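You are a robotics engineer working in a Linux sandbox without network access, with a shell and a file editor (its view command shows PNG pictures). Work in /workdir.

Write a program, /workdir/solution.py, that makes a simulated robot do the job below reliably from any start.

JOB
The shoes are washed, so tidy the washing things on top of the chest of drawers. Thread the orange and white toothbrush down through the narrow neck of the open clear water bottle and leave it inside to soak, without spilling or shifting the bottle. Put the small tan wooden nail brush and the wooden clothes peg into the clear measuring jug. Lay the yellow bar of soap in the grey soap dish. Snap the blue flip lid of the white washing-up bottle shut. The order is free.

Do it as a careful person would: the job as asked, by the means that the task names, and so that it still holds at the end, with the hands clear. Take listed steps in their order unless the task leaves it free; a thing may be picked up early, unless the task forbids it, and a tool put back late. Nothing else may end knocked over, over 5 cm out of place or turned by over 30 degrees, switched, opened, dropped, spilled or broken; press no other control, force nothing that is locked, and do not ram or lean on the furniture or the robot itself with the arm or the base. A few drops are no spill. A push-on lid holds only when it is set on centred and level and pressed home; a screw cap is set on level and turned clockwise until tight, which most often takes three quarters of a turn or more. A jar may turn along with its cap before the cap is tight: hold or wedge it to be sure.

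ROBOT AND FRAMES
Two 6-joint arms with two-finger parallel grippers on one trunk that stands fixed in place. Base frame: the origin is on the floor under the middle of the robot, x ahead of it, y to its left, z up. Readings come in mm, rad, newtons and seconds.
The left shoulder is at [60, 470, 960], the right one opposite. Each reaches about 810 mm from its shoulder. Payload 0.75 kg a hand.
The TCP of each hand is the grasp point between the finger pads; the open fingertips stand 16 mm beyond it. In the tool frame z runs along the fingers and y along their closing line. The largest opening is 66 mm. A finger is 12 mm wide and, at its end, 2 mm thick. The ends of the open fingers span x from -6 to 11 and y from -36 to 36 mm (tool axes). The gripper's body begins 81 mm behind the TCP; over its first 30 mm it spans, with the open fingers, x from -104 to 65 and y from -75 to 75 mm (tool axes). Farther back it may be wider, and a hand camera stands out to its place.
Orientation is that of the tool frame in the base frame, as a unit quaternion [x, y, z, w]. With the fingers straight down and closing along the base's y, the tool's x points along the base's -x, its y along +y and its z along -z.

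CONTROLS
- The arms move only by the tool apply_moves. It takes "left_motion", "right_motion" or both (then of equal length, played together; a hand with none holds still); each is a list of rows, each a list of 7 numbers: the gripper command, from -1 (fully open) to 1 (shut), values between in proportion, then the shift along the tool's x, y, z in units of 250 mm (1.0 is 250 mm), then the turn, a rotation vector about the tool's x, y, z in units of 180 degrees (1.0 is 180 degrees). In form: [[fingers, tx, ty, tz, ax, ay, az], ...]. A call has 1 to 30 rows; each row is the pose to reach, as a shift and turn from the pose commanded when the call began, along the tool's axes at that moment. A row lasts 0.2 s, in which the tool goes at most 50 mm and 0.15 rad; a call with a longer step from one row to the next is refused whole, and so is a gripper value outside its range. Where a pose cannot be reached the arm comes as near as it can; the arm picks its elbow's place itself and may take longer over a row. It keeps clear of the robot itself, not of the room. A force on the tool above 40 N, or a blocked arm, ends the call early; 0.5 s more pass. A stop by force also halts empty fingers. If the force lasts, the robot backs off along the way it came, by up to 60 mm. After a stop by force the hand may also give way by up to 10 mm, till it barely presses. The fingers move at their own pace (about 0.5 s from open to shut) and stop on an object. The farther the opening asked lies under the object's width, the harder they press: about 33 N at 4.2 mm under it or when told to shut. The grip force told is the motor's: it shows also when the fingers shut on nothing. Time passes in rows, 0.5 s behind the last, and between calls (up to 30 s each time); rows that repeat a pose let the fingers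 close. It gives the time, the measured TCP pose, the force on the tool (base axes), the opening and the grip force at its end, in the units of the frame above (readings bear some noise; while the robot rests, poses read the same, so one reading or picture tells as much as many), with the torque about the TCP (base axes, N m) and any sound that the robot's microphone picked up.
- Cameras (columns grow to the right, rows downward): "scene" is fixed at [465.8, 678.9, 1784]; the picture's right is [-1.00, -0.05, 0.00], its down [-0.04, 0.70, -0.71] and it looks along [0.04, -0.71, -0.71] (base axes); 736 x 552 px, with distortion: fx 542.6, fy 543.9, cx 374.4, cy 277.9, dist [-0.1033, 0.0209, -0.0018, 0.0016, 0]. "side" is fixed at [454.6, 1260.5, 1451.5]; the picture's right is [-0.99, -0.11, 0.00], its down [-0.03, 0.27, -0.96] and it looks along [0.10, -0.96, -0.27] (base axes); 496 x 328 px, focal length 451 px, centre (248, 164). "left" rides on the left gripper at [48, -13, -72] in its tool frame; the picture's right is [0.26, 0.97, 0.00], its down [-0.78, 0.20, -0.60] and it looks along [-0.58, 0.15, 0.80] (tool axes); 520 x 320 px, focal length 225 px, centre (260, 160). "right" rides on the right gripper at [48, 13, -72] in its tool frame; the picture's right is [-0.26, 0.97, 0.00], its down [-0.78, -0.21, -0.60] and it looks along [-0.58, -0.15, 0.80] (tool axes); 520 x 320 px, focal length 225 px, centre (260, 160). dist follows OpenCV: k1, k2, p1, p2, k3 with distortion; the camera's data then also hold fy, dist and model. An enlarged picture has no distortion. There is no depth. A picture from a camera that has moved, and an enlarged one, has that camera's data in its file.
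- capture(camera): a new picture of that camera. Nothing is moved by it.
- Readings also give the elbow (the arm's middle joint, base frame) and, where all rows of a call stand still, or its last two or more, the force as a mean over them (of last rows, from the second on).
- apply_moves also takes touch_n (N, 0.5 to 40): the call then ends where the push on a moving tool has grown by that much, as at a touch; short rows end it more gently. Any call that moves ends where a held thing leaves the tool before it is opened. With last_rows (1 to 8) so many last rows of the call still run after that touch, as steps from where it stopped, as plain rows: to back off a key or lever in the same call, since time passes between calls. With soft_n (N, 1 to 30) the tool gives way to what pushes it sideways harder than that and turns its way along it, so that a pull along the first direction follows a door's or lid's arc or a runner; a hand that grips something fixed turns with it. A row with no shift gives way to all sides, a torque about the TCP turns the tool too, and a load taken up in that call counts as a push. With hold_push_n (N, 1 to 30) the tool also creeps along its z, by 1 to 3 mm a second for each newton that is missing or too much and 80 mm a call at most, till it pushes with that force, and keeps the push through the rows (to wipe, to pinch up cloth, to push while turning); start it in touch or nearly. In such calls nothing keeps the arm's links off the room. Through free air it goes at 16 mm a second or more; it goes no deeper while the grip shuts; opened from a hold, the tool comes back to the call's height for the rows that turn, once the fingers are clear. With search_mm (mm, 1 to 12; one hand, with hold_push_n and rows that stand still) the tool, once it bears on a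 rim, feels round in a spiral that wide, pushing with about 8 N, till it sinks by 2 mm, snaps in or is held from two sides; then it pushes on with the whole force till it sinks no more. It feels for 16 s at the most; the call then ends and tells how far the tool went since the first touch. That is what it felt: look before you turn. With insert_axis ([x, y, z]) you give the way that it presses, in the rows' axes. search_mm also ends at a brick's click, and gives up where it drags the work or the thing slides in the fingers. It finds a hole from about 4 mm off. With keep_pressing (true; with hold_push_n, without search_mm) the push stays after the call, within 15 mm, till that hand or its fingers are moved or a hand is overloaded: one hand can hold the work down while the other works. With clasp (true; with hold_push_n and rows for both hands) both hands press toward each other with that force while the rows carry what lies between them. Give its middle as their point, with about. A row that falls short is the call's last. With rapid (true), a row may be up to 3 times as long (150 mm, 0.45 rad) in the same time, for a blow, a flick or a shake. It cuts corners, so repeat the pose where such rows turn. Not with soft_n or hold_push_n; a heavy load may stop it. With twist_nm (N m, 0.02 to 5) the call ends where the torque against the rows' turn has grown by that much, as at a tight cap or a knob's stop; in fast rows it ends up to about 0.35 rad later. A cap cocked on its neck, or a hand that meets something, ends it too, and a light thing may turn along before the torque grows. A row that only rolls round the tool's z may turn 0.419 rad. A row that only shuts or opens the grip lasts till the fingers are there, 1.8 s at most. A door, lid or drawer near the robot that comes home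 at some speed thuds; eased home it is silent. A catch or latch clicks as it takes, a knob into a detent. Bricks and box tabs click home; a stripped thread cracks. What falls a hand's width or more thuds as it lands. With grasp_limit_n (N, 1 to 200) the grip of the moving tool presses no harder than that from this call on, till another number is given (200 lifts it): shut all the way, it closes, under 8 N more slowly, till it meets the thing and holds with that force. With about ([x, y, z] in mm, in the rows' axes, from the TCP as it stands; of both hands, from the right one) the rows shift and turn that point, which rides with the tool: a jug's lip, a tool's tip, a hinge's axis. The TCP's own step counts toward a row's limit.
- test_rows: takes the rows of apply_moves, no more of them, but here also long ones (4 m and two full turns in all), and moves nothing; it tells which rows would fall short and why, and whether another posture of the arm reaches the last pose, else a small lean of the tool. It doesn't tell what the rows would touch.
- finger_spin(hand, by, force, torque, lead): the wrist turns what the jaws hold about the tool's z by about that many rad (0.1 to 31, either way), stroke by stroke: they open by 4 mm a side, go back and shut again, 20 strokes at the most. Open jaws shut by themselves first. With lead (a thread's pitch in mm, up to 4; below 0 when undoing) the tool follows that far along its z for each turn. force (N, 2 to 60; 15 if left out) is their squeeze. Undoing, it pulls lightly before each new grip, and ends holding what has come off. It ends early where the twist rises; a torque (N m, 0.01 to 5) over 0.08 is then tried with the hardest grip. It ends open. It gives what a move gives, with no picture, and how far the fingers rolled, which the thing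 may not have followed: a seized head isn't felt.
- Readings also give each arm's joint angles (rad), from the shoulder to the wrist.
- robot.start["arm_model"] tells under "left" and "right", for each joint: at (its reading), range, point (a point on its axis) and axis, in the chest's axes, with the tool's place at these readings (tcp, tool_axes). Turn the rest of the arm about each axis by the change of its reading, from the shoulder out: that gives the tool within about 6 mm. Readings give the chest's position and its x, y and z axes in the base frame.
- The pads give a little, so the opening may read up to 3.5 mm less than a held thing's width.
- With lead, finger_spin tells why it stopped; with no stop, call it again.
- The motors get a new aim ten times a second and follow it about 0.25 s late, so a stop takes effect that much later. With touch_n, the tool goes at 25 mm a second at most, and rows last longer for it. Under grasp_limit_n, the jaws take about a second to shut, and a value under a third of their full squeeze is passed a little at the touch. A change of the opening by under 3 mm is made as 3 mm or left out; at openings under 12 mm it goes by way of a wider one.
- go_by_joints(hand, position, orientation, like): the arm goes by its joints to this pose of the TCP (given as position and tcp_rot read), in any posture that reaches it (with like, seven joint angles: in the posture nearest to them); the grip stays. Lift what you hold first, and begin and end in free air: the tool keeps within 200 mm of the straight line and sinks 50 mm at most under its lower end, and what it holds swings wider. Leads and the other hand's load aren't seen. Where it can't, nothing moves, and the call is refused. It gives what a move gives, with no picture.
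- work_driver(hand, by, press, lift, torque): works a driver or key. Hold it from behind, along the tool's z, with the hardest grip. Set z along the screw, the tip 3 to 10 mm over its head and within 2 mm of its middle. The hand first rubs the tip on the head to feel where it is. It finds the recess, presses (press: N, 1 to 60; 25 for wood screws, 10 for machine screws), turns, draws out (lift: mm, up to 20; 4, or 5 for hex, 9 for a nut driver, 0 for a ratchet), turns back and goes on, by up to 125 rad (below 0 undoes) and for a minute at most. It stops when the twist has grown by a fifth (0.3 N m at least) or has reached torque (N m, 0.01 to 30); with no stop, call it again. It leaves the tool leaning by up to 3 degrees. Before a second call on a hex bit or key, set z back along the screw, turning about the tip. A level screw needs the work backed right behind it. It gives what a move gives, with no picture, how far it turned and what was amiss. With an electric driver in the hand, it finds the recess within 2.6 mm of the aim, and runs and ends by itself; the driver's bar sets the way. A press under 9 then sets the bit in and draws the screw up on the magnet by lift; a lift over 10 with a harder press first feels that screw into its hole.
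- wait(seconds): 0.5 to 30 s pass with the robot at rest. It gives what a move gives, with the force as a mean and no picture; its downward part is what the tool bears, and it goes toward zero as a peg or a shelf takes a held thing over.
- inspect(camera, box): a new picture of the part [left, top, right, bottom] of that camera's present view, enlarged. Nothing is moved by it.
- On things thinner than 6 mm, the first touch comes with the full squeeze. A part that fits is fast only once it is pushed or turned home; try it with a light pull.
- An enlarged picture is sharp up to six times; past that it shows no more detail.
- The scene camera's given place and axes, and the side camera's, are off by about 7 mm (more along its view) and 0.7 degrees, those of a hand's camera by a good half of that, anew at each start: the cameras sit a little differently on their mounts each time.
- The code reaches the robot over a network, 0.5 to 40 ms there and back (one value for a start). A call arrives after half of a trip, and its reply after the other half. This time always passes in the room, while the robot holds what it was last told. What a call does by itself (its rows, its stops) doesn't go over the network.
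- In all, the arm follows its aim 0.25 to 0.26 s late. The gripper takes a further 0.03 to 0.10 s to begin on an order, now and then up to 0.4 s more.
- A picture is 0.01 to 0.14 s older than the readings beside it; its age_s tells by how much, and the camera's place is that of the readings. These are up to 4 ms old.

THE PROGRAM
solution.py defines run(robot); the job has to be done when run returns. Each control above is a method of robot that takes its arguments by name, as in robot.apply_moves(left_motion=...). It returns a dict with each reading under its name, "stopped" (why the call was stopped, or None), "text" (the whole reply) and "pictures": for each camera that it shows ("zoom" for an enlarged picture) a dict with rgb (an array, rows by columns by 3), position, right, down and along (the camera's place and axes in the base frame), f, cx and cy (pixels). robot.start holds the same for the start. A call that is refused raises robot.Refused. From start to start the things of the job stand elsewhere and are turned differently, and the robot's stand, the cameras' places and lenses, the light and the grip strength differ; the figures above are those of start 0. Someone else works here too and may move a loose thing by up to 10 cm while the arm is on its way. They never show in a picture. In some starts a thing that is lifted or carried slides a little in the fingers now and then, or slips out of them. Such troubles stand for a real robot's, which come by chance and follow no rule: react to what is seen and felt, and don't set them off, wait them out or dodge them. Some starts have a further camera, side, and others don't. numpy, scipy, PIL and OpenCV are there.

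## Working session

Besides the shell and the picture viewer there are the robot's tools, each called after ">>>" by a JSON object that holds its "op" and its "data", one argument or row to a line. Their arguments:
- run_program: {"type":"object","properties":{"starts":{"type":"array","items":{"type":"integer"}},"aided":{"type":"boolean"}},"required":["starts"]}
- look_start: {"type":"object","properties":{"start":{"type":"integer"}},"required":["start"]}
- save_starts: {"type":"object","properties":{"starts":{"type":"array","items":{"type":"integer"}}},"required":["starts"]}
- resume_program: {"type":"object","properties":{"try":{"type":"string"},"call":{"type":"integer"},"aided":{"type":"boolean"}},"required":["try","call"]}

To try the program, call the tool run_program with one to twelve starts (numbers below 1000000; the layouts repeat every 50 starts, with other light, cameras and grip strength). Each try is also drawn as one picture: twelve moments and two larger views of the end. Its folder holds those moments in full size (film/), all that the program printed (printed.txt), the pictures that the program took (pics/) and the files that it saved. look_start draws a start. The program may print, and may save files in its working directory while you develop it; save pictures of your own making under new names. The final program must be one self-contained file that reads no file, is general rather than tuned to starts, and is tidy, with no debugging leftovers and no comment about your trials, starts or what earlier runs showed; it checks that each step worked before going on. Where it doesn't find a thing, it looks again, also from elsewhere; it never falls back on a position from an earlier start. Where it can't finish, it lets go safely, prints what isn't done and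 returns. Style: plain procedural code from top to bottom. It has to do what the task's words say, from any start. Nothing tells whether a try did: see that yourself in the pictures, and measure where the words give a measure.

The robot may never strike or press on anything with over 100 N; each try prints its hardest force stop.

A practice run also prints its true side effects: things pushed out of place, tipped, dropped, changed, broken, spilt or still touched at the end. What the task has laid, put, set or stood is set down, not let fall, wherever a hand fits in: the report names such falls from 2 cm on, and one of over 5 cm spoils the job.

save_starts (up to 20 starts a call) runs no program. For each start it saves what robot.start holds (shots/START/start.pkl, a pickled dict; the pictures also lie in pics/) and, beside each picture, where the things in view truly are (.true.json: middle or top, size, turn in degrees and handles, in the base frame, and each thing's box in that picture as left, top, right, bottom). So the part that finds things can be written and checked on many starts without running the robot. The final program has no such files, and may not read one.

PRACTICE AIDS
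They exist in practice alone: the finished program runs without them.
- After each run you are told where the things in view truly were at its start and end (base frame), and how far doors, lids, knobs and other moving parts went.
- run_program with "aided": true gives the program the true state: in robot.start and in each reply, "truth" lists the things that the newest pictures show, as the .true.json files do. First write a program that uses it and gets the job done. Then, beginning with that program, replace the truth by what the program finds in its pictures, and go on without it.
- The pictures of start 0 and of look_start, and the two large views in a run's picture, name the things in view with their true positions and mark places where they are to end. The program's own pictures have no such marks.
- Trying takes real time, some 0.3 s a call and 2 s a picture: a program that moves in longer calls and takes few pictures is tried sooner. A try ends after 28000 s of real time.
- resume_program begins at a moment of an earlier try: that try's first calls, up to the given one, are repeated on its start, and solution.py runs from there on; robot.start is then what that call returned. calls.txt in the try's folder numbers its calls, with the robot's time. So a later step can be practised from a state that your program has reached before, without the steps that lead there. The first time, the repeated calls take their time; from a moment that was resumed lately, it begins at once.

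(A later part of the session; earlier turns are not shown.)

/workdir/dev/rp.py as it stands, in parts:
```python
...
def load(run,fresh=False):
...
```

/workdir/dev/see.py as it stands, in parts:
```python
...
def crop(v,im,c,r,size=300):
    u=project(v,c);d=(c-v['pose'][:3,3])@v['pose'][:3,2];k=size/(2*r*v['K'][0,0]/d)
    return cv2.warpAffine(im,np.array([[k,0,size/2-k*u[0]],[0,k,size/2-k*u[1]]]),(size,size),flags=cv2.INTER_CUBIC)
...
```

```bash
cd /workdir && cat src/90_run.py; cat src/70_look.py
```

```text
# ---------------------------------------------------------------- the job

def begin(robot):
    state.clear()
    state.update(robot=robot, reading=robot.start, wall=735.0, things={"unknown": frame((600, -50, TOP))},
                 errors={camera: 0 * sizes for camera, sizes in ERROR_SIZES.items()}, clicks=0, fallen=set(),
                 wood={}, grain={}, matches=[], command={}, grip=dict.fromkeys(HANDS, 66), misses=dict.fromkeys(GRIPS, 0),
                 drag={hand: np.zeros((2, 6)) for hand in HANDS}, load=dict.fromkeys(HANDS, np.zeros((0, 3))))
    state["mounts"] = {camera: mount(camera, robot.start["pictures"][camera]) for camera in ERROR_SIZES}
    for hand in HANDS:
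        anchor(hand)


def survey():
    """Calibrate the arms and cameras, and find the chest and everything on it."""
    tiles = scene_tiles()
    learn_wood(tiles)
    map_grain(tiles)
    views = [placed(view) for view in tiles + calibrate_arm("right") + calibrate_arm("left")]
    state.update(top=find_top(tiles), things={})
    state["wall"] = state["top"][1, 0] + 5
    for name in [name for name in PARTS if not locate(name, views, 0.8)]:
        find(name)


def deliver(hand, name):
    """Take a held thing to its home and leave it there; it stays in the hand if something is amiss."""
    goal = bring_over(hand, name)
    if goal is None:
        return
    if name == "toothbrush":
        thread_into_bottle(hand)
    elif name == "soap":
        put_in_dish(hand, goal)
    else:
        put_in_jug(hand, goal)


def put_away(name):
    """Pick a thing up and take it home, or to a better place for that; True once it is seen at home."""
    home, planner = HOMES[name]
    review()
    if not all(each in state["things"] or find(each) for each in (name, home)):
        return is_home(name)
    cost, hand, hold = best_hold(name, planner, *holds(name))
    D('---', name, 'direct %.0f' % cost, hand)  # DEV
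    tries = 3
    if cost > 30:
        onward = choose_spots(name, planner) + 15
        moving = any_hold(name)
        D(name, 'regrasp %.0f %.0f' % (onward, moving[0]), moving[1])  # DEV
        if moving[0] + onward < cost:
            (cost, hand, hold), tries = moving, 0
    if np.isinf(cost) or state["misses"][name] > 1:
        push_free(name)
        return False
    if not pick_up(hand, name, hold):
        return False
    for _ in range(tries):
        if holding(hand):
            deliver(hand, name)
    if holding(hand):
        lay_down(hand, name, squared(hold))
    if len(state["load"][hand]):
        print("The", name, "slipped out of the fingers.")
        state["fallen"].add(name)
        let_go(hand, 0)
        if find(name):
            return False
    return is_home(name)


def recover(refusal):
    """After a refused call, set down what is held and go on from where the arms stand."""
    print("The robot refused a call:", refusal)
    for hand in HANDS:
        anchor(hand)
        if holding(hand):
            set_down_below(hand)
        state["load"][hand] = np.zeros((0, 3))


def attempt(job):
    """One try at a job; True if it is then seen to be done."""
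    try:
        return shut_lid() if job == "flip lid" else put_away(job)
    except state["robot"].Refused as refusal:
        recover(refusal)
        return False


def still_done(job):
    return lid_is_shut() if job == "flip lid" else is_home(job)


def run(robot):
    """Do the jobs one by one, check them all once more, and go back to those that don't hold."""
    begin(robot)
    jobs, done = ["flip lid", *HOMES], []
    try:
        survey()
        for _ in range(3):
            done += [job for job in jobs if job not in done and any(attempt(job) for _ in range(4))]
            review()
            done = [job for job in done if still_done(job)]
            if len(done) == len(jobs):
                break
        for hand in HANDS:
            park(hand)
    except robot.Refused as refusal:
        recover(refusal)
    undone = [job for job in jobs if job not in done]
    print("Not done: " + ", ".join(undone) if undone else "All done.")
# ---------------------------------------------------------------- looking again

def watch(hand, targets, postures, eye=None, leans=(25, 38, 50, 62)):
    """Take a free hand to where it sees the targets, across another eye's view, clear of the other arm's postures."""
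    centre = targets.mean(0)
    eye = state["mounts"]["scene"][:3, 3] if eye is None else eye
    heading, lean, roll, distance = grid(range(-150, 151, 15), leans, range(0, 360, 45), (250, 320, 410, 520)).T
    aim = leaning(heading, lean, roll)
    eyes = centre - aim[:, :, 2] * distance[:, None]
    poses = frame(eyes, aim @ turn(0, -0.3)) @ np.linalg.inv(state["mounts"][hand])
    q = inverse(hand, poses)
    cost = distance / 50 + reach_cost(hand, poses) / 2 + np.abs(q - joints(hand)).max(1) / 2
    cost += 6 * (unit(aim[:, :2, 2]) @ unit((centre - eye)[:2])) ** 2
    tried = np.argsort(cost)[:min(400, np.isfinite(cost).sum())]
    room = np.min([clearance(hand, q[tried])] + [arm_gap(hand, q[tried], posture) - 15 for posture in postures], axis=0)
    tried = tried[room > 35]
    for index in tried:
        lines = sight_lines(eyes[index], targets)[:, 5:]
        hidden = np.minimum(room_distance(lines), arm_distance(other(hand), joints(other(hand)), lines)).min(1) < 3
        cost[index] += 30 * hidden.mean()
    state["grip"][hand] = 66
    if not any(travel(hand, poses[index]) for index in tried[np.argsort(cost[tried])[:6]]):
        park(hand)


def look(centre, radius):
    """Enlarged pictures of a place from each camera that faces it."""
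    facing = [hand for hand in HANDS if in_picture(lens(hand), project(lens(hand), centre))]
    return [zoom(camera, centre, radius) for camera in ["scene"] + facing]


def guises(name):
    """The ways in which a thing may show its parts by now."""
    parts = PARTS[name]
    if name == "washing-up bottle":
        return {"open": parts, "shut": [parts[0], ("blue", flip_lid(0)), parts[2]]}
    if name == "nail brush" and name in state["fallen"]:
        block = parts[0][1] - 24 * UP
        return {"on its bristles": parts, "on its back": [("tan", block + 10 * UP)],
                "on its side": [("tan", block @ turn(0, np.pi / 2) + 18 * UP)]}
    return {"plain": parts}


def with_bristles(block, views):
    """The nail brush's pose, from that of its block on its side and the speckle of the bristles next to that."""
    sides = spread(block @ frame([(0, -17, 0), (0, 17, 0)]), grid(range(-30, 31, 3), (-3, 3), range(10, 31, 4)))
    speckle = 0
    for view in views:
        light = np.exp(tones(view)[..., 0])
        rough = np.abs(light - cv2.medianBlur(light, 5)) * (1 - coloured(view, "tan"))
        speckle = speckle + sample(cv2.blur(rough, (5, 5)), project(view, sides)).mean(1)
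    return block @ frame((0, 14 * speckle.argmax() - 7, 0))


def propped_fits(name, views, guess):
    """Fits that let a thing be raised and tilted, if it is so near the dish that it may rest on it."""
    if "dish" not in state["things"] or solid_distance("dish", apply(guess, body_points(name))).min() > 5:
        return []
    freedom = (20, 20, 12, 0.4 * (GRIPS[name][0] > 20), 0.4, 0.3)
    return [fit(PARTS[name], views, shifted(guess, lift * UP), freedom, (16, 12, 9, 5, 3)) for lift in (0, 16)]


def sighting(name, views, least=0.38):
    """The pose in which the views show a thing, where it was or elsewhere; None if they don't show it."""
    turns = name in GRIPS or name == "dish"
    before = state["things"].get(name)
    fits = [(*fit(parts, views, guess, (20, 20, 0, 0, 0, 0.3 * turns)), trust, guise) for guise, parts in guises(name).items()
            for guess, trust in ((search(name, parts, views), 1), (before, 1.1)) if guess is not None]
    if name in state["fallen"] and any(view["camera"] in HANDS for view in views):
        fits += [(*fitted, 0.85, "propped") for guess, *_ in fits for fitted in propped_fits(name, views, guess)]
    if not fits:
        return None
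    pose, support, _, guise = max(fits, key=lambda fitted: fitted[1] * fitted[2])
    if guise == "on its side":
        pose = with_bristles(pose, views)
    spine = apply(pose, np.outer((-0.8, 0, 0.8), (SOLIDS[name][0][1], 0, 0)) + 12 * UP)
    if support < least or any(view["camera"] in HANDS for view in views): D('sight', name, pose[:3, 3] - TOP * UP, '%.0f' % np.degrees(np.arctan2(pose[1, 0], pose[0, 0])), guise, '%.0f' % np.degrees(np.arccos(min(pose[2, 2], 1))), 'support %.2f' % support, len(views))  # DEV
    if support < least or name in GRIPS and room_distance(spine, (name, "top", "dish")).min() < -3:
        return None
    if before is None:
        return with_handle(pose, views) if name == "jug" else pose
    if not turns:
        return frame(pose[:3, 3], before[:3, :3])
    reversed_ = name != "toothbrush" and pose[:3, 0] @ before[:3, 0] < 0
    return pose @ frame(R=turn(2, np.pi * reversed_))


def locate(name, views, least=0.38):
    """Note where the views show a thing; False if they don't."""
    pose = sighting(name, views, least)
    if pose is not None:
        state["things"][name] = pose
    return pose is not None


def review():
    """Look over the whole chest for things that have been moved, and closely at tall ones in doubt."""
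    views = scene_tiles()
    for name, before in state["things"].items():
        pose = sighting(name, views)
        moved = pose is not None and np.linalg.norm((pose - before)[:2, 3]) > 15
        if moved:
            D('moved', name, before[:2, 3], pose[:2, 3])  # DEV
            state["things"][name] = pose
        if (moved or pose is None) and SOLIDS[name][0][4] > 100:
            hand = HANDS[int(before[1, 3] > 0)]
            watch(hand, outer_points(name), [joints(other(hand))])
            if not relocate(name, hand, [joints(other(hand))]):
                state["things"][name] = before


def find(name):
    """Look for a lost thing with the scene camera and with each hand's from several sides, then closely if in doubt."""
    views = scene_tiles()
    for hand, share in (("right", 0.3), ("left", 0.7), ("right", 0.6), ("left", 0.4)):
        middle = np.r_[state["top"][0] + [0.5, share] * TOP_SIZE, TOP]
        watch(hand, middle + grid((-80, 80), (-120, 120), [100]), [joints(other(hand))], views[-1]["pose"][:3, 3])
        views.append(snap(hand))
        park(hand)
    if not (locate(name, views, 0.8) or locate(name, views, 0.25) and watch_with_both(name, 0.8)):
        state["things"].pop(name, None)
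    return name in state["things"]


def look_round(name, radius):
    return look(state["things"][name][:3, 3] + SOLIDS[name][-1][4] / 2 * UP, radius)


def relocate(name, watcher, postures):
    """Look closely at a thing, if need be also from a second side; False if it isn't there."""
    views = look_round(name, 175)
    if locate(name, views):
        return True
    watch(watcher, outer_points(name), postures, lens(watcher)["pose"][:3, 3])
    return locate(name, views + look_round(name, 175))


def outer_points(name):
    """A few points just outside a thing, which a camera has to see to see the thing."""
    return apply(state["things"][name], 1.1 * body_points(name)[::len(body_points(name)) // 12] + 3 * UP)


def watch_with_both(name, least=0.38):
    """Turn both hands' cameras on a thing; False if it isn't there."""
    for hand, across in zip(HANDS, ("scene", HANDS[0])):
        watch(hand, outer_points(name), [joints(other(hand))], lens(across)["pose"][:3, 3])
    return locate(name, look_round(name, 175), least)


def displacement(name, before, after):
    """The farthest that any point of a thing lies from where it was."""
    return np.linalg.norm(apply(after, body_points(name)) - apply(before, body_points(name)), axis=1).max()


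def carried(hand):
    """The pose of what a hand holds."""
    return tool_pose(hand) @ np.linalg.inv(state["hold"])


def note_hold(hand, name, pose):
    state["hold"] = np.linalg.inv(pose) @ tool_pose(hand)
    state["load"][hand] = apply(np.linalg.inv(state["hold"]), body_points(name))


def measure_hold(hand, name, views):
    """Note how a thing sits in the fingers now, in case it slid or swung; False if it isn't seen there."""
    parts, rolls = PARTS[name], [0]
    if name in state["fallen"]:
        rolls = {"toothbrush": range(-180, 180, 15), "nail brush": range(-180, 180, 90)}.get(name, rolls)
    if name == "toothbrush":
        parts = [parts[0], ("bristle", BRISTLES)]
        for view in views:
            mark_bristles(view, apply(carried(hand), BRISTLES[0]))
    pinch = np.array([apply(state["hold"], (2.5, 0, 11))[0], 0, 5.3 if name == "toothbrush" else SOLIDS[name][0][4] / 2])
    parts = [(colour, points - pinch) for colour, points in parts]
    slide, sink, swing, roll = grid(range(-18, 19, 3), (-4, 0, 4), np.radians(range(-50, 51, 2)), np.radians(rolls)).T
    R = Rotation.from_rotvec(np.outer(swing, state["hold"][:3, 1])).as_matrix() @ turn(0, roll)
    poses = carried(hand) @ frame(pinch + np.c_[slide, 0 * slide, sink], R)
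    score = -0.006 * (np.abs(slide) + np.abs(sink)) - 0.4 * np.abs(swing) - 0.02 * np.abs(roll)
    if name == "toothbrush":
        # Its handle is wider than it is thick, so the opening tells which of its axes lies between the fingers.
        score += 2 * np.abs(poses[:, :3, 1 if opening(hand) > 11.8 else 2] @ tool_pose(hand)[:3, 1])
    for view, (colour, points) in itertools.product(views, parts):
        inner = 0.85 * points[::1 + 2 * (len(points) // 60)] + 0.15 * points.mean(0)
        pixels = project(view, spread(poses, inner)).reshape(-1, 3 * len(inner), 2)
        turned_away = np.maximum(poses[:, :3, 2] @ view["pose"][:3, 2], 0) * (colour == "bristle")
        score += sample(coloured(view, colour), pixels).reshape(len(poses), -1).mean(1) * (1 - turned_away)
    pose, support = fit(parts, views, poses[score.argmax()], (3, 0.3, 1, 0.06, 0.02, 0.006), (6, 3.5, 2))
    D('hold', name, apply(np.linalg.inv(carried(hand)), pose[:3, 3]) - pinch, np.degrees(rotation_vector(carried(hand)[:3, :3].T @ pose[:3, :3])), 'support %.2f' % support, len(views), 'w', opening(hand))  # DEV
    if support > 0.25:
        note_hold(hand, name, pose @ frame(-pinch))
    return support > 0.25


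def filling(name, colour, radius, heights):
    """The volume, in ml, within a clear vessel at which two views show a colour; what only one can see counts less."""
    points = grid(*[range(-radius, radius + 1, 3)] * 2, range(*heights, 3))
    points = apply(state["things"][name], points[np.hypot(points[:, 0], points[:, 1]) <= radius])[None]
    shown = clear = 0
    for view in look(points[0].mean(0), 90):
        shown += sample(coloured(view, colour), project(view, points))
        clear += sample(1 - coloured(view, "black"), project(view, points))
    D('filling', name, '%.1f' % (0.027 * ((shown > np.clip(clear - 0.5, 0.8, 1.5)) * np.where(clear > 1.5, 1, 0.3)).sum()), '%.1f' % np.mean(clear))  # DEV
    return 0.027 * np.sum((shown > np.clip(clear - 0.5, 0.8, 1.5)) * np.where(clear > 1.5, 1, 0.3))
```

```bash
cd /workdir && python3 -c "
from PIL import Image, ImageDraw
import json
ns=[128,129,130,131,132,133,136,137,142,143,144]
o=Image.new('RGB',(4*320,3*240))
for k,n in enumerate(ns):
    i=Image.open(f'runs/029_start302/pics/{n}_zoom.png').convert('RGB'); i.thumbnail((320,240)); ImageDraw.Draw(i).text((4,4),str(n),fill=(255,255,0)); o.paste(i,((k%4)*320,(k//4)*240))
i=Image.open('runs/029_start302/pics/141_left.png').convert('RGB'); i.thumbnail((320,240)); ImageDraw.Draw(i).text((4,4),'141 left',fill=(255,255,0)); o.paste(i,(960,480))
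o.save('v/j302b.png')"; python3 - <<'E'
import json
for n in ('141_left',):
    print(json.load(open(f'/workdir/runs/029_start302/pics/{n}.json')))
E
```

```text
{'position': [503.8, 268.3, 1003.4], 'right': [-0.9881, 0.0646, 0.1395], 'down': [0.0615, 0.9978, -0.0263], 'along': [-0.1409, -0.0174, -0.9899], 'f': 225.4, 'cx': 260.0, 'cy': 160.0, 'age_s': 0.054}
```

View /workdir/v/j302.png

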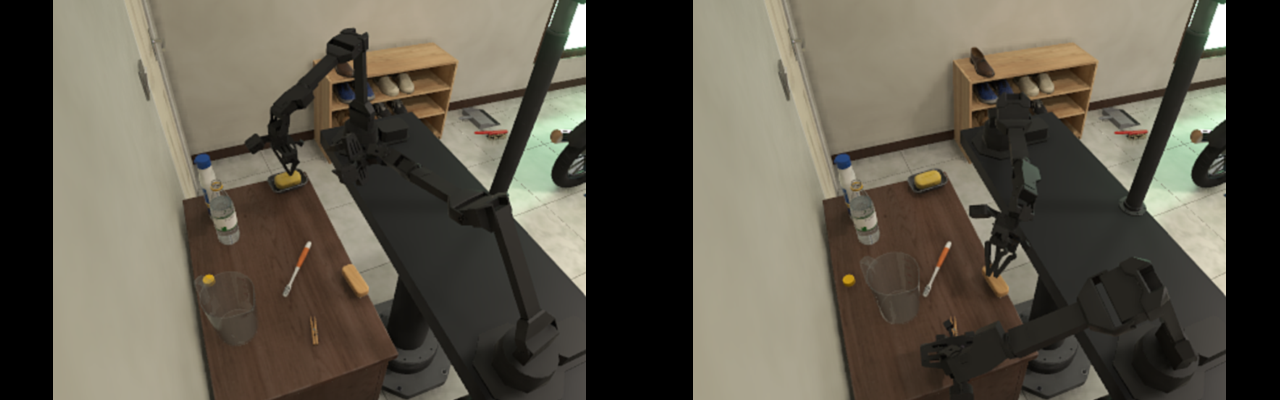

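View /workdir/v/j302b.png

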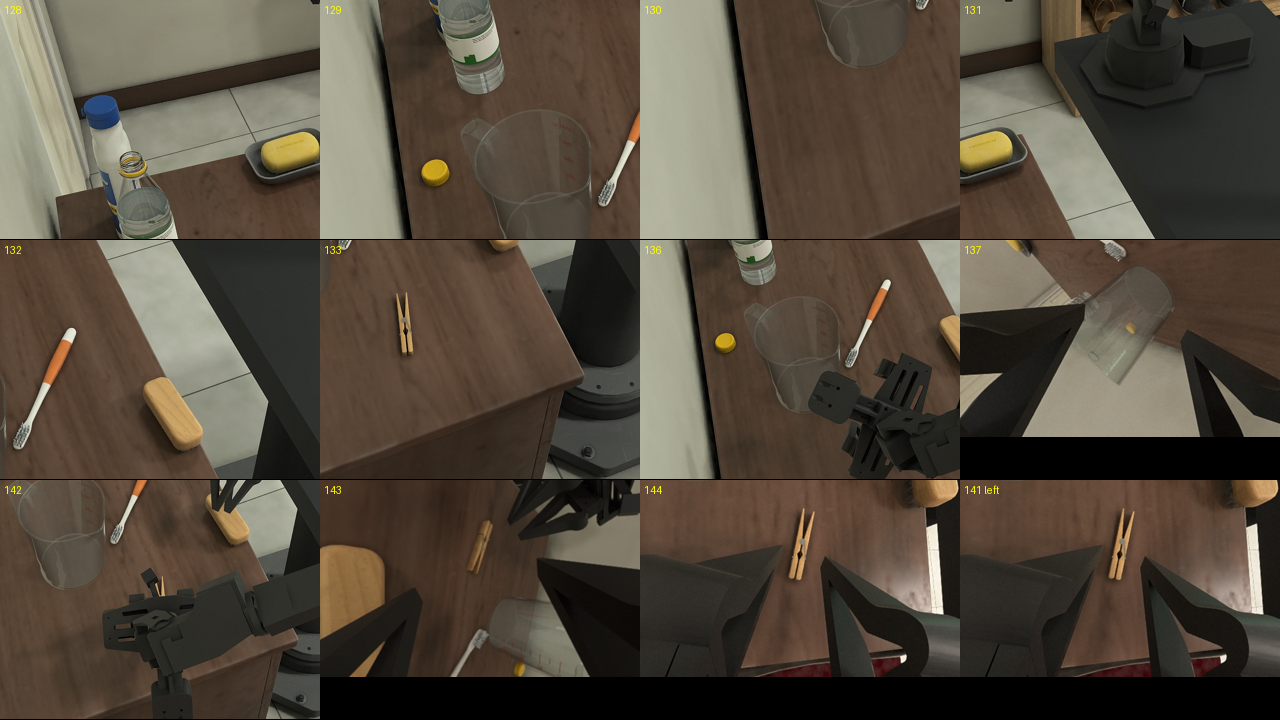

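>>> {"op": "run_program", "data": {
  "starts": [312,313,314,315,316,317,318,319,321,326,333,337]
}}

```text
start 312: the program ran to its end; ended at 429 s after 242 calls; force stops 0; side effects: none; picture: runs/030_start312/film.png
truly, at the start (base frame, mm): toothbrush middle [465.0, -125.0, 868.0], turned -166.0 degrees; water bottle middle [651.0, -133.0, 966.0], turned 68.0 degrees; clothes peg middle [382.0, 178.0, 865.0], turned 124.0 degrees; measuring jug middle [621.0, 105.0, 932.0], turned -60.0 degrees; nail brush middle [397.0, -33.0, 877.0], turned 134.0 degrees; washing up bottle flip lid middle [600.0, -300.0, 1074.0], turned to 150.0 degrees (shut 0.0, open 150.0); bar of soap middle [354.0, -255.0, 875.0], turned -106.0 degrees; soap dish middle [491.0, -333.0, 872.0], turned -32.0 degrees; washing up bottle middle [640.0, -300.0, 963.0], turned 90.0 degrees; light switch rocker middle [736.0, -480.0, 1243.0], turned to 7.0 degrees (shut -7.0, open 7.0)
truly, at the end (base frame, mm): toothbrush middle [646.0, -133.0, 959.0], turned -177.0 degrees; water bottle middle [651.0, -133.0, 966.0], turned 68.0 degrees; clothes peg middle [621.0, 112.0, 869.0], turned 160.0 degrees; measuring jug middle [621.0, 105.0, 932.0], turned -60.0 degrees; nail brush middle [633.0, 104.0, 920.0], turned -28.0 degrees; washing up bottle flip lid middle [640.0, -300.0, 1070.0], turned to -0.0 degrees (shut 0.0, open 150.0); bar of soap middle [491.0, -332.0, 884.0], turned 148.0 degrees; soap dish middle [491.0, -333.0, 872.0], turned -32.0 degrees
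truly, parts that move: washing up bottle flip lid turns from 0 (shut) to 150 (open) degrees: 150 at the start, -0 to 150 on the way, -0 at the end; light switch rocker turns from -7 (shut) to 7 (open) degrees: 7 at the start, 7 to 7 on the way, 7 at the end; top chest drawer slides from 0 (shut) to 313 (open) mm: 0 at the start, 0 to 0 on the way, 0 at the end; second chest drawer slides from 0 (shut) to 313 (open) mm: 0 at the start, 0 to 0 on the way, 0 at the end
All done.

start 313: the program ran to its end; ended at 407 s after 233 calls; force stops 0; side effects: none; picture: runs/030_start313/film.png
truly, at the start (base frame, mm): toothbrush middle [436.0, 84.0, 868.0], turned -74.0 degrees; water bottle middle [597.0, 95.0, 966.0], turned -124.0 degrees; clothes peg middle [515.0, 335.0, 865.0], turned -137.0 degrees; measuring jug middle [660.0, 277.0, 932.0], turned -180.0 degrees; nail brush middle [353.0, 128.0, 877.0], turned 109.0 degrees; washing up bottle flip lid middle [600.0, -200.0, 1074.0], turned to 150.0 degrees (shut 0.0, open 150.0); bar of soap middle [344.0, -119.0, 875.0], turned -102.0 degrees; soap dish middle [486.0, -222.0, 872.0], turned -52.0 degrees
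truly, at the end (base frame, mm): toothbrush middle [591.0, 97.0, 959.0], turned 161.0 degrees; water bottle middle [597.0, 95.0, 966.0], turned -124.0 degrees; clothes peg middle [699.0, 257.0, 899.0], turned -34.0 degrees; measuring jug middle [660.0, 277.0, 932.0], turned -180.0 degrees; nail brush middle [681.0, 277.0, 909.0], turned 161.0 degrees; washing up bottle flip lid middle [640.0, -200.0, 1070.0], turned to -0.0 degrees (shut 0.0, open 150.0); bar of soap middle [486.0, -221.0, 884.0], turned -52.0 degrees; soap dish middle [486.0, -222.0, 872.0], turned -52.0 degrees
truly, parts that move: washing up bottle flip lid turns from 0 (shut) to 150 (open) degrees: 150 at the start, -0 to 150 on the way, -0 at the end; light switch rocker turns from -7 (shut) to 7 (open) degrees: 7 at the start, 7 to 7 on the way, 7 at the end; top chest drawer slides from 0 (shut) to 313 (open) mm: 0 at the start, 0 to 0 on the way, 0 at the end; second chest drawer slides from 0 (shut) to 313 (open) mm: 0 at the start, 0 to 0 on the way, 0 at the end
All done.

start 314: the program ran to its end; ended at 438 s after 257 calls; force stops 0; side effects: none; picture: runs/030_start314/film.png
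truly, at the start (base frame, mm): toothbrush middle [467.0, 86.0, 868.0], turned -81.0 degrees; water bottle middle [559.0, -14.0, 966.0], turned -72.0 degrees; clothes peg middle [371.0, 300.0, 865.0], turned 107.0 degrees; measuring jug middle [665.0, 192.0, 932.0], turned -18.0 degrees; nail brush middle [401.0, 118.0, 877.0], turned -74.0 degrees; washing up bottle flip lid middle [600.0, -200.0, 1074.0], turned to 150.0 degrees (shut 0.0, open 150.0); bar of soap middle [363.0, -188.0, 875.0], turned -136.0 degrees; soap dish middle [512.0, -199.0, 872.0], turned -145.0 degrees
truly, at the end (base frame, mm): toothbrush middle [555.0, -11.0, 959.0], turned 143.0 degrees; water bottle middle [559.0, -14.0, 966.0], turned -73.0 degrees; clothes peg middle [685.0, 185.0, 900.0], turned -23.0 degrees; measuring jug middle [665.0, 192.0, 932.0], turned -18.0 degrees; nail brush middle [666.0, 194.0, 909.0], turned 160.0 degrees; washing up bottle flip lid middle [640.0, -200.0, 1070.0], turned to -0.0 degrees (shut 0.0, open 150.0); bar of soap middle [512.0, -199.0, 884.0], turned -145.0 degrees; soap dish middle [512.0, -199.0, 872.0], turned -145.0 degrees
truly, parts that move: washing up bottle flip lid turns from 0 (shut) to 150 (open) degrees: 150 at the start, -0 to 150 on the way, -0 at the end; light switch rocker turns from -7 (shut) to 7 (open) degrees: 7 at the start, 7 to 7 on the way, 7 at the end; top chest drawer slides from 0 (shut) to 313 (open) mm: 0 at the start, 0 to 0 on the way, 0 at the end; second chest drawer slides from 0 (shut) to 313 (open) mm: 0 at the start, 0 to 0 on the way, 0 at the end
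All done.

start 315: the program ran to its end; ended at 499 s after 264 calls; force stops 0; side effects: none; picture: runs/030_start315/film.png
truly, at the start (base frame, mm): toothbrush middle [386.0, 213.0, 868.0], turned 12.0 degrees; water bottle middle [579.0, -73.0, 966.0], turned 114.0 degrees; clothes peg middle [397.0, 326.0, 865.0], turned 139.0 degrees; measuring jug middle [688.0, 206.0, 932.0], turned 88.0 degrees; nail brush middle [378.0, 78.0, 877.0], turned 108.0 degrees; washing up bottle flip lid middle [600.0, -200.0, 1074.0], turned to 150.0 degrees (shut 0.0, open 150.0); bar of soap middle [447.0, -51.0, 875.0], turned -56.0 degrees; soap dish middle [507.0, -212.0, 872.0], turned 124.0 degrees
truly, at the end (base frame, mm): toothbrush middle [573.0, -76.0, 959.0], turned -157.0 degrees; water bottle middle [579.0, -73.0, 966.0], turned 113.0 degrees; clothes peg middle [665.0, 201.0, 896.0], turned -23.0 degrees; measuring jug middle [688.0, 206.0, 932.0], turned 88.0 degrees; nail brush middle [710.0, 178.0, 911.0], turned -11.0 degrees; washing up bottle flip lid middle [640.0, -200.0, 1070.0], turned to -0.0 degrees (shut 0.0, open 150.0); bar of soap middle [507.0, -213.0, 884.0], turned -56.0 degrees; soap dish middle [507.0, -212.0, 872.0], turned 124.0 degrees
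truly, parts that move: washing up bottle flip lid turns from 0 (shut) to 150 (open) degrees: 150 at the start, -0 to 150 on the way, -0 at the end; light switch rocker turns from -7 (shut) to 7 (open) degrees: 7 at the start, 7 to 7 on the way, 7 at the end; top chest drawer slides from 0 (shut) to 313 (open) mm: 0 at the start, 0 to 0 on the way, 0 at the end; second chest drawer slides from 0 (shut) to 313 (open) mm: 0 at the start, 0 to 0 on the way, 0 at the end
The nail brush isn't where it was seen before.
All done.

start 316: the program ran to its end; ended at 440 s after 270 calls; force stops 0; side effects: none; picture: runs/030_start316/film.png
truly, at the start (base frame, mm): toothbrush middle [389.0, -60.0, 868.0], turned -12.0 degrees; water bottle middle [615.0, -148.0, 966.0], turned -93.0 degrees; clothes peg middle [553.0, 241.0, 865.0], turned -65.0 degrees; measuring jug middle [676.0, 172.0, 932.0], turned -94.0 degrees; nail brush middle [448.0, 75.0, 877.0], turned -170.0 degrees; washing up bottle flip lid middle [600.0, -300.0, 1074.0], turned to 150.0 degrees (shut 0.0, open 150.0); bar of soap middle [438.0, -166.0, 875.0], turned -149.0 degrees; soap dish middle [488.0, -303.0, 872.0], turned -38.0 degrees; washing up bottle middle [640.0, -300.0, 963.0], turned 90.0 degrees; light switch rocker middle [736.0, -480.0, 1243.0], turned to 7.0 degrees (shut -7.0, open 7.0)
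truly, at the end (base frame, mm): toothbrush middle [610.0, -147.0, 959.0], turned 179.0 degrees; water bottle middle [615.0, -148.0, 966.0], turned -93.0 degrees; clothes peg middle [700.0, 171.0, 897.0], turned 144.0 degrees; measuring jug middle [676.0, 173.0, 932.0], turned -94.0 degrees; nail brush middle [677.0, 205.0, 908.0], turned 32.0 degrees; washing up bottle flip lid middle [640.0, -300.0, 1070.0], turned to -0.0 degrees (shut 0.0, open 150.0); bar of soap middle [488.0, -302.0, 884.0], turned 142.0 degrees; soap dish middle [488.0, -303.0, 872.0], turned -38.0 degrees
truly, parts that move: washing up bottle flip lid turns from 0 (shut) to 150 (open) degrees: 150 at the start, -0 to 150 on the way, -0 at the end; light switch rocker turns from -7 (shut) to 7 (open) degrees: 7 at the start, 7 to 7 on the way, 7 at the end; top chest drawer slides from 0 (shut) to 313 (open) mm: 0 at the start, 0 to 0 on the way, 0 at the end; second chest drawer slides from 0 (shut) to 313 (open) mm: 0 at the start, 0 to 0 on the way, 0 at the end
All done.

start 317: the program ran to its end; ended at 444 s after 273 calls; force stops 10, the hardest at 40 N; side effects: none; picture: runs/030_start317/film.png
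truly, at the start (base frame, mm): toothbrush middle [477.0, 116.0, 868.0], turned 82.0 degrees; water bottle middle [606.0, -106.0, 966.0], turned 141.0 degrees; clothes peg middle [361.0, 210.0, 865.0], turned 55.0 degrees; measuring jug middle [625.0, 147.0, 932.0], turned -149.0 degrees; nail brush middle [418.0, -58.0, 877.0], turned 79.0 degrees; washing up bottle flip lid middle [600.0, -300.0, 1074.0], turned to 150.0 degrees (shut 0.0, open 150.0); bar of soap middle [495.0, -176.0, 875.0], turned 53.0 degrees; soap dish middle [494.0, -316.0, 872.0], turned 109.0 degrees; washing up bottle middle [640.0, -300.0, 963.0], turned 90.0 degrees; light switch rocker middle [736.0, -480.0, 1243.0], turned to 7.0 degrees (shut -7.0, open 7.0)
truly, at the end (base frame, mm): toothbrush middle [601.0, -108.0, 959.0], turned -157.0 degrees; water bottle middle [606.0, -106.0, 966.0], turned 141.0 degrees; clothes peg middle [638.0, 152.0, 869.0], turned 155.0 degrees; measuring jug middle [625.0, 148.0, 932.0], turned -149.0 degrees; nail brush middle [621.0, 162.0, 923.0], turned 154.0 degrees; washing up bottle flip lid middle [640.0, -300.0, 1070.0], turned to -0.0 degrees (shut 0.0, open 150.0); bar of soap middle [495.0, -317.0, 884.0], turned 109.0 degrees; soap dish middle [493.0, -317.0, 872.0], turned 108.0 degrees; washing up bottle middle [640.0, -300.0, 963.0], turned 90.0 degrees
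truly, parts that move: washing up bottle flip lid turns from 0 (shut) to 150 (open) degrees: 150 at the start, -0 to 150 on the way, -0 at the end; light switch rocker turns from -7 (shut) to 7 (open) degrees: 7 at the start, 7 to 7 on the way, 7 at the end; top chest drawer slides from 0 (shut) to 313 (open) mm: 0 at the start, 0 to 0 on the way, 0 at the end; second chest drawer slides from 0 (shut) to 313 (open) mm: 0 at the start, 0 to 0 on the way, 0 at the end
All done.

start 318: the program ran to its end; ended at 427 s after 228 calls; force stops 0; side effects: none; picture: runs/030_start318/film.png
truly, at the start (base frame, mm): toothbrush middle [487.0, -54.0, 868.0], turned 79.0 degrees; water bottle middle [607.0, -46.0, 966.0], turned -74.0 degrees; clothes peg middle [428.0, 248.0, 865.0], turned -121.0 degrees; measuring jug middle [639.0, 178.0, 932.0], turned -57.0 degrees; nail brush middle [459.0, 115.0, 877.0], turned 155.0 degrees; washing up bottle flip lid middle [600.0, -300.0, 1074.0], turned to 150.0 degrees (shut 0.0, open 150.0); bar of soap middle [389.0, -60.0, 875.0], turned -41.0 degrees; soap dish middle [470.0, -341.0, 872.0], turned -106.0 degrees; washing up bottle middle [640.0, -300.0, 963.0], turned 90.0 degrees; light switch rocker middle [736.0, -480.0, 1243.0], turned to 7.0 degrees (shut -7.0, open 7.0)
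truly, at the end (base frame, mm): toothbrush middle [602.0, -47.0, 959.0], turned -164.0 degrees; water bottle middle [607.0, -46.0, 966.0], turned -74.0 degrees; clothes peg middle [634.0, 207.0, 869.0], turned -28.0 degrees; measuring jug middle [639.0, 178.0, 932.0], turned -57.0 degrees; nail brush middle [629.0, 188.0, 887.0], turned -39.0 degrees; washing up bottle flip lid middle [640.0, -300.0, 1070.0], turned to -0.0 degrees (shut 0.0, open 150.0); bar of soap middle [470.0, -342.0, 884.0], turned -106.0 degrees; soap dish middle [470.0, -341.0, 872.0], turned -106.0 degrees
truly, parts that move: washing up bottle flip lid turns from 0 (shut) to 150 (open) degrees: 150 at the start, -0 to 150 on the way, -0 at the end; light switch rocker turns from -7 (shut) to 7 (open) degrees: 7 at the start, 7 to 7 on the way, 7 at the end; top chest drawer slides from 0 (shut) to 313 (open) mm: 0 at the start, 0 to 0 on the way, 0 at the end; second chest drawer slides from 0 (shut) to 313 (open) mm: 0 at the start, 0 to 0 on the way, 0 at the end
All done.

start 319: the program ran to its end; ended at 640 s after 365 calls; force stops 0; side effects: none; picture: runs/030_start319/film.png
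truly, at the start (base frame, mm): toothbrush middle [355.0, 66.0, 868.0], turned -81.0 degrees; water bottle middle [618.0, 81.0, 966.0], turned -154.0 degrees; clothes peg middle [380.0, 378.0, 865.0], turned -22.0 degrees; measuring jug middle [614.0, 251.0, 932.0], turned 11.0 degrees; nail brush middle [357.0, 236.0, 877.0], turned -26.0 degrees; washing up bottle flip lid middle [600.0, -200.0, 1074.0], turned to 150.0 degrees (shut 0.0, open 150.0); bar of soap middle [459.0, -69.0, 875.0], turned -64.0 degrees; soap dish middle [495.0, -214.0, 872.0], turned 110.0 degrees
truly, at the end (base frame, mm): toothbrush middle [612.0, 81.0, 959.0], turned 173.0 degrees; water bottle middle [618.0, 81.0, 966.0], turned -154.0 degrees; clothes peg middle [610.0, 242.0, 869.0], turned -178.0 degrees; measuring jug middle [615.0, 252.0, 932.0], turned 11.0 degrees; nail brush middle [585.0, 249.0, 908.0], turned -103.0 degrees; washing up bottle flip lid middle [640.0, -200.0, 1070.0], turned to -0.0 degrees (shut 0.0, open 150.0); bar of soap middle [491.0, -217.0, 884.0], turned -71.0 degrees; soap dish middle [493.0, -216.0, 872.0], turned 110.0 degrees
truly, parts that move: washing up bottle flip lid turns from 0 (shut) to 150 (open) degrees: 150 at the start, -0 to 150 on the way, -0 at the end; light switch rocker turns from -7 (shut) to 7 (open) degrees: 7 at the start, 7 to 7 on the way, 7 at the end; top chest drawer slides from 0 (shut) to 313 (open) mm: 0 at the start, 0 to 0 on the way, 0 at the end; second chest drawer slides from 0 (shut) to 313 (open) mm: 0 at the start, 0 to 0 on the way, 0 at the end
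The right arm was stopped in row 5 (right hand): the held thing left the tool; the commanded pose is now the measured one
The soap slipped out of the fingers.
The right arm was stopped in row 6 (right hand): the held thing left the tool; the commanded pose is now the measured one
The soap slipped out of the fingers.
The right arm was stopped in row 5 (right hand): the held thing left the tool; the commanded pose is now the measured one
The soap slipped out of the fingers.
All done.

start 321: the program ran to its end; ended at 507 s after 290 calls; force stops 0; side effects: none; picture: runs/030_start321/film.png
truly, at the start (base frame, mm): toothbrush middle [515.0, 26.0, 868.0], turned 95.0 degrees; water bottle middle [603.0, -66.0, 966.0], turned -27.0 degrees; clothes peg middle [501.0, 261.0, 865.0], turned 7.0 degrees; measuring jug middle [710.0, 210.0, 932.0], turned 127.0 degrees; nail brush middle [450.0, 45.0, 877.0], turned 108.0 degrees; washing up bottle flip lid middle [650.0, -250.0, 1074.0], turned to 150.0 degrees (shut 0.0, open 150.0); bar of soap middle [418.0, -264.0, 875.0], turned -13.0 degrees; soap dish middle [549.0, -207.0, 872.0], turned 64.0 degrees
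truly, at the end (base frame, mm): toothbrush middle [598.0, -69.0, 959.0], turned -143.0 degrees; water bottle middle [603.0, -66.0, 966.0], turned -27.0 degrees; clothes peg middle [696.0, 218.0, 899.0], turned -42.0 degrees; measuring jug middle [711.0, 209.0, 932.0], turned 127.0 degrees; nail brush middle [736.0, 177.0, 909.0], turned -27.0 degrees; washing up bottle flip lid middle [690.0, -250.0, 1070.0], turned to -0.0 degrees (shut 0.0, open 150.0); bar of soap middle [547.0, -206.0, 884.0], turned -117.0 degrees; soap dish middle [549.0, -207.0, 872.0], turned 64.0 degrees
truly, parts that move: washing up bottle flip lid turns from 0 (shut) to 150 (open) degrees: 150 at the start, -0 to 150 on the way, -0 at the end; light switch rocker turns from -7 (shut) to 7 (open) degrees: 7 at the start, 7 to 7 on the way, 7 at the end; top chest drawer slides from 0 (shut) to 313 (open) mm: 0 at the start, 0 to 0 on the way, 0 at the end; second chest drawer slides from 0 (shut) to 313 (open) mm: 0 at the start, 0 to 0 on the way, 0 at the end
The peg isn't where it was seen before.
All done.

start 326: the program ran to its end; ended at 455 s after 275 calls; force stops 1, the hardest at 40 N; side effects: none; picture: runs/030_start326/film.png
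truly, at the start (base frame, mm): toothbrush middle [522.0, 39.0, 868.0], turned 80.0 degrees; water bottle middle [582.0, -129.0, 966.0], turned 79.0 degrees; clothes peg middle [565.0, 175.0, 865.0], turned -166.0 degrees; measuring jug middle [660.0, 64.0, 932.0], turned -9.0 degrees; nail brush middle [441.0, -3.0, 877.0], turned 53.0 degrees; washing up bottle flip lid middle [650.0, -300.0, 1074.0], turned to 150.0 degrees (shut 0.0, open 150.0); bar of soap middle [410.0, -154.0, 875.0], turned -120.0 degrees; soap dish middle [523.0, -321.0, 872.0], turned -39.0 degrees
truly, at the end (base frame, mm): toothbrush middle [577.0, -129.0, 959.0], turned -177.0 degrees; water bottle middle [582.0, -129.0, 966.0], turned 79.0 degrees; clothes peg middle [657.0, 72.0, 869.0], turned -64.0 degrees; measuring jug middle [660.0, 63.0, 932.0], turned -9.0 degrees; nail brush middle [645.0, 49.0, 909.0], turned -51.0 degrees; washing up bottle flip lid middle [690.0, -300.0, 1070.0], turned to -0.0 degrees (shut 0.0, open 150.0); bar of soap middle [524.0, -322.0, 884.0], turned 141.0 degrees; soap dish middle [523.0, -321.0, 872.0], turned -39.0 degrees
truly, parts that move: washing up bottle flip lid turns from 0 (shut) to 150 (open) degrees: 150 at the start, -0 to 150 on the way, -0 at the end; light switch rocker turns from -7 (shut) to 7 (open) degrees: 7 at the start, 7 to 7 on the way, 7 at the end; top chest drawer slides from 0 (shut) to 313 (open) mm: 0 at the start, 0 to 0 on the way, 0 at the end; second chest drawer slides from 0 (shut) to 313 (open) mm: 0 at the start, 0 to 0 on the way, 0 at the end
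The soap isn't where it was seen before.
All done.

start 333: the program ran to its end; ended at 402 s after 239 calls; force stops 0; side effects: none; picture: runs/030_start333/film.png
truly, at the start (base frame, mm): toothbrush middle [376.0, 167.0, 868.0], turned 144.0 degrees; water bottle middle [575.0, 6.0, 966.0], turned -135.0 degrees; clothes peg middle [399.0, 322.0, 865.0], turned -129.0 degrees; measuring jug middle [643.0, 239.0, 932.0], turned -172.0 degrees; nail brush middle [393.0, 56.0, 877.0], turned -2.0 degrees; washing up bottle flip lid middle [600.0, -200.0, 1074.0], turned to 150.0 degrees (shut 0.0, open 150.0); bar of soap middle [421.0, -58.0, 875.0], turned 147.0 degrees; soap dish middle [476.0, -226.0, 872.0], turned 61.0 degrees
truly, at the end (base frame, mm): toothbrush middle [570.0, 8.0, 959.0], turned 162.0 degrees; water bottle middle [575.0, 6.0, 966.0], turned -135.0 degrees; clothes peg middle [657.0, 239.0, 869.0], turned -24.0 degrees; measuring jug middle [643.0, 239.0, 932.0], turned -172.0 degrees; nail brush middle [673.0, 233.0, 919.0], turned 147.0 degrees; washing up bottle flip lid middle [640.0, -200.0, 1070.0], turned to -0.0 degrees (shut 0.0, open 150.0); bar of soap middle [475.0, -226.0, 884.0], turned 62.0 degrees; soap dish middle [476.0, -226.0, 872.0], turned 61.0 degrees
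truly, parts that move: washing up bottle flip lid turns from 0 (shut) to 150 (open) degrees: 150 at the start, -0 to 150 on the way, -0 at the end; light switch rocker turns from -7 (shut) to 7 (open) degrees: 7 at the start, 7 to 7 on the way, 7 at the end; top chest drawer slides from 0 (shut) to 313 (open) mm: 0 at the start, 0 to 0 on the way, 0 at the end; second chest drawer slides from 0 (shut) to 313 (open) mm: 0 at the start, 0 to 0 on the way, 0 at the end
All done.

start 337: the program ran to its end; ended at 519 s after 295 calls; force stops 0; side effects: none; picture: runs/030_start337/film.png
truly, at the start (base frame, mm): toothbrush middle [559.0, 4.0, 868.0], turned -176.0 degrees; water bottle middle [561.0, -154.0, 966.0], turned 100.0 degrees; clothes peg middle [504.0, 240.0, 865.0], turned -135.0 degrees; measuring jug middle [652.0, 195.0, 932.0], turned 161.0 degrees; nail brush middle [388.0, 124.0, 877.0], turned -103.0 degrees; washing up bottle flip lid middle [600.0, -300.0, 1074.0], turned to 150.0 degrees (shut 0.0, open 150.0); bar of soap middle [358.0, -92.0, 875.0], turned 81.0 degrees; soap dish middle [535.0, -332.0, 872.0], turned -2.0 degrees; washing up bottle middle [640.0, -300.0, 963.0], turned 90.0 degrees; light switch rocker middle [736.0, -480.0, 1243.0], turned to 7.0 degrees (shut -7.0, open 7.0)
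truly, at the end (base frame, mm): toothbrush middle [558.0, -153.0, 959.0], turned 168.0 degrees; water bottle middle [561.0, -154.0, 966.0], turned 100.0 degrees; clothes peg middle [647.0, 182.0, 870.0], turned -67.0 degrees; measuring jug middle [654.0, 193.0, 932.0], turned 161.0 degrees; nail brush middle [671.0, 185.0, 890.0], turned 49.0 degrees; washing up bottle flip lid middle [640.0, -300.0, 1070.0], turned to -0.0 degrees (shut 0.0, open 150.0); bar of soap middle [533.0, -332.0, 884.0], turned 178.0 degrees; soap dish middle [535.0, -332.0, 872.0], turned -2.0 degrees; washing up bottle middle [640.0, -300.0, 963.0], turned 90.0 degrees
truly, parts that move: washing up bottle flip lid turns from 0 (shut) to 150 (open) degrees: 150 at the start, -0 to 150 on the way, -0 at the end; light switch rocker turns from -7 (shut) to 7 (open) degrees: 7 at the start, 7 to 7 on the way, 7 at the end; top chest drawer slides from 0 (shut) to 313 (open) mm: 0 at the start, 0 to 0 on the way, 0 at the end; second chest drawer slides from 0 (shut) to 313 (open) mm: 0 at the start, 0 to 0 on the way, 0 at the end
The nail brush isn't where it was seen before.
All done.
```

```bash
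cd /workdir && python3 - <<'E'
from PIL import Image, ImageDraw
import glob
for run in ('029','030'):
    ds=sorted(glob.glob(f'runs/{run}_start*'))
    o=Image.new('RGB',(4*480,3*360))
    for k,d in enumerate(ds):
        i=Image.open(sorted(glob.glob(d+'/film/11_*'))[0]).convert('RGB').crop((53,0,587,400)).resize((480,360),Image.LANCZOS)
        ImageDraw.Draw(i).text((4,4),d[-3:],fill=(255,255,0)); o.paste(i,((k%4)*480,(k//4)*360))
    o.save(f'v/end{run}.png')
E
grep -n go_by runs/030_start317/calls.txt | tr '\n' ';'; echo; ls runs/030_start317/film; grep -n go_by runs/030_start326/calls.txt | tr '\n' ';'; ls runs/030_start326/film
```

```text
1:1 0.8 s go_by_joints;2:2 1.5 s go_by_joints;189:189 354.2 s go_by_joints;190:190 355.0 s go_by_joints;192:192 356.9 s go_by_joints;193:193 357.6 s go_by_joints;195:195 359.8 s go_by_joints;196:196 360.5 s go_by_joints;198:198 362.5 s go_by_joints;199:199 363.3 s go_by_joints;208:208 375.1 s go_by_joints;209:209 375.8 s go_by_joints;222:222 393.1 s go_by_joints;223:223 393.9 s go_by_joints;226:226 396.4 s go_by_joints;227:227 397.2 s go_by_joints;231:231 400.6 s go_by_joints;232:232 401.3 s go_by_joints;235:235 404.0 s go_by_joints;236:236 404.8 s go_by_joints;239:239 407.6 s go_by_joints;240:240 408.3 s go_by_joints;
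00_0s.png
01_20s.png
02_41s.png
03_71s.png
04_108s.png
05_134s.png
06_176s.png
07_220s.png
08_263s.png
09_330s.png
10_390s.png
11_444s.png
1:1 0.8 s go_by_joints;2:2 1.5 s go_by_joints;181:181 336.9 s go_by_joints;182:182 337.6 s go_by_joints;00_0s.png
01_21s.png
02_41s.png
03_77s.png
04_113s.png
05_136s.png
06_170s.png
07_207s.png
08_256s.png
09_336s.png
10_401s.png
11_455s.png
```

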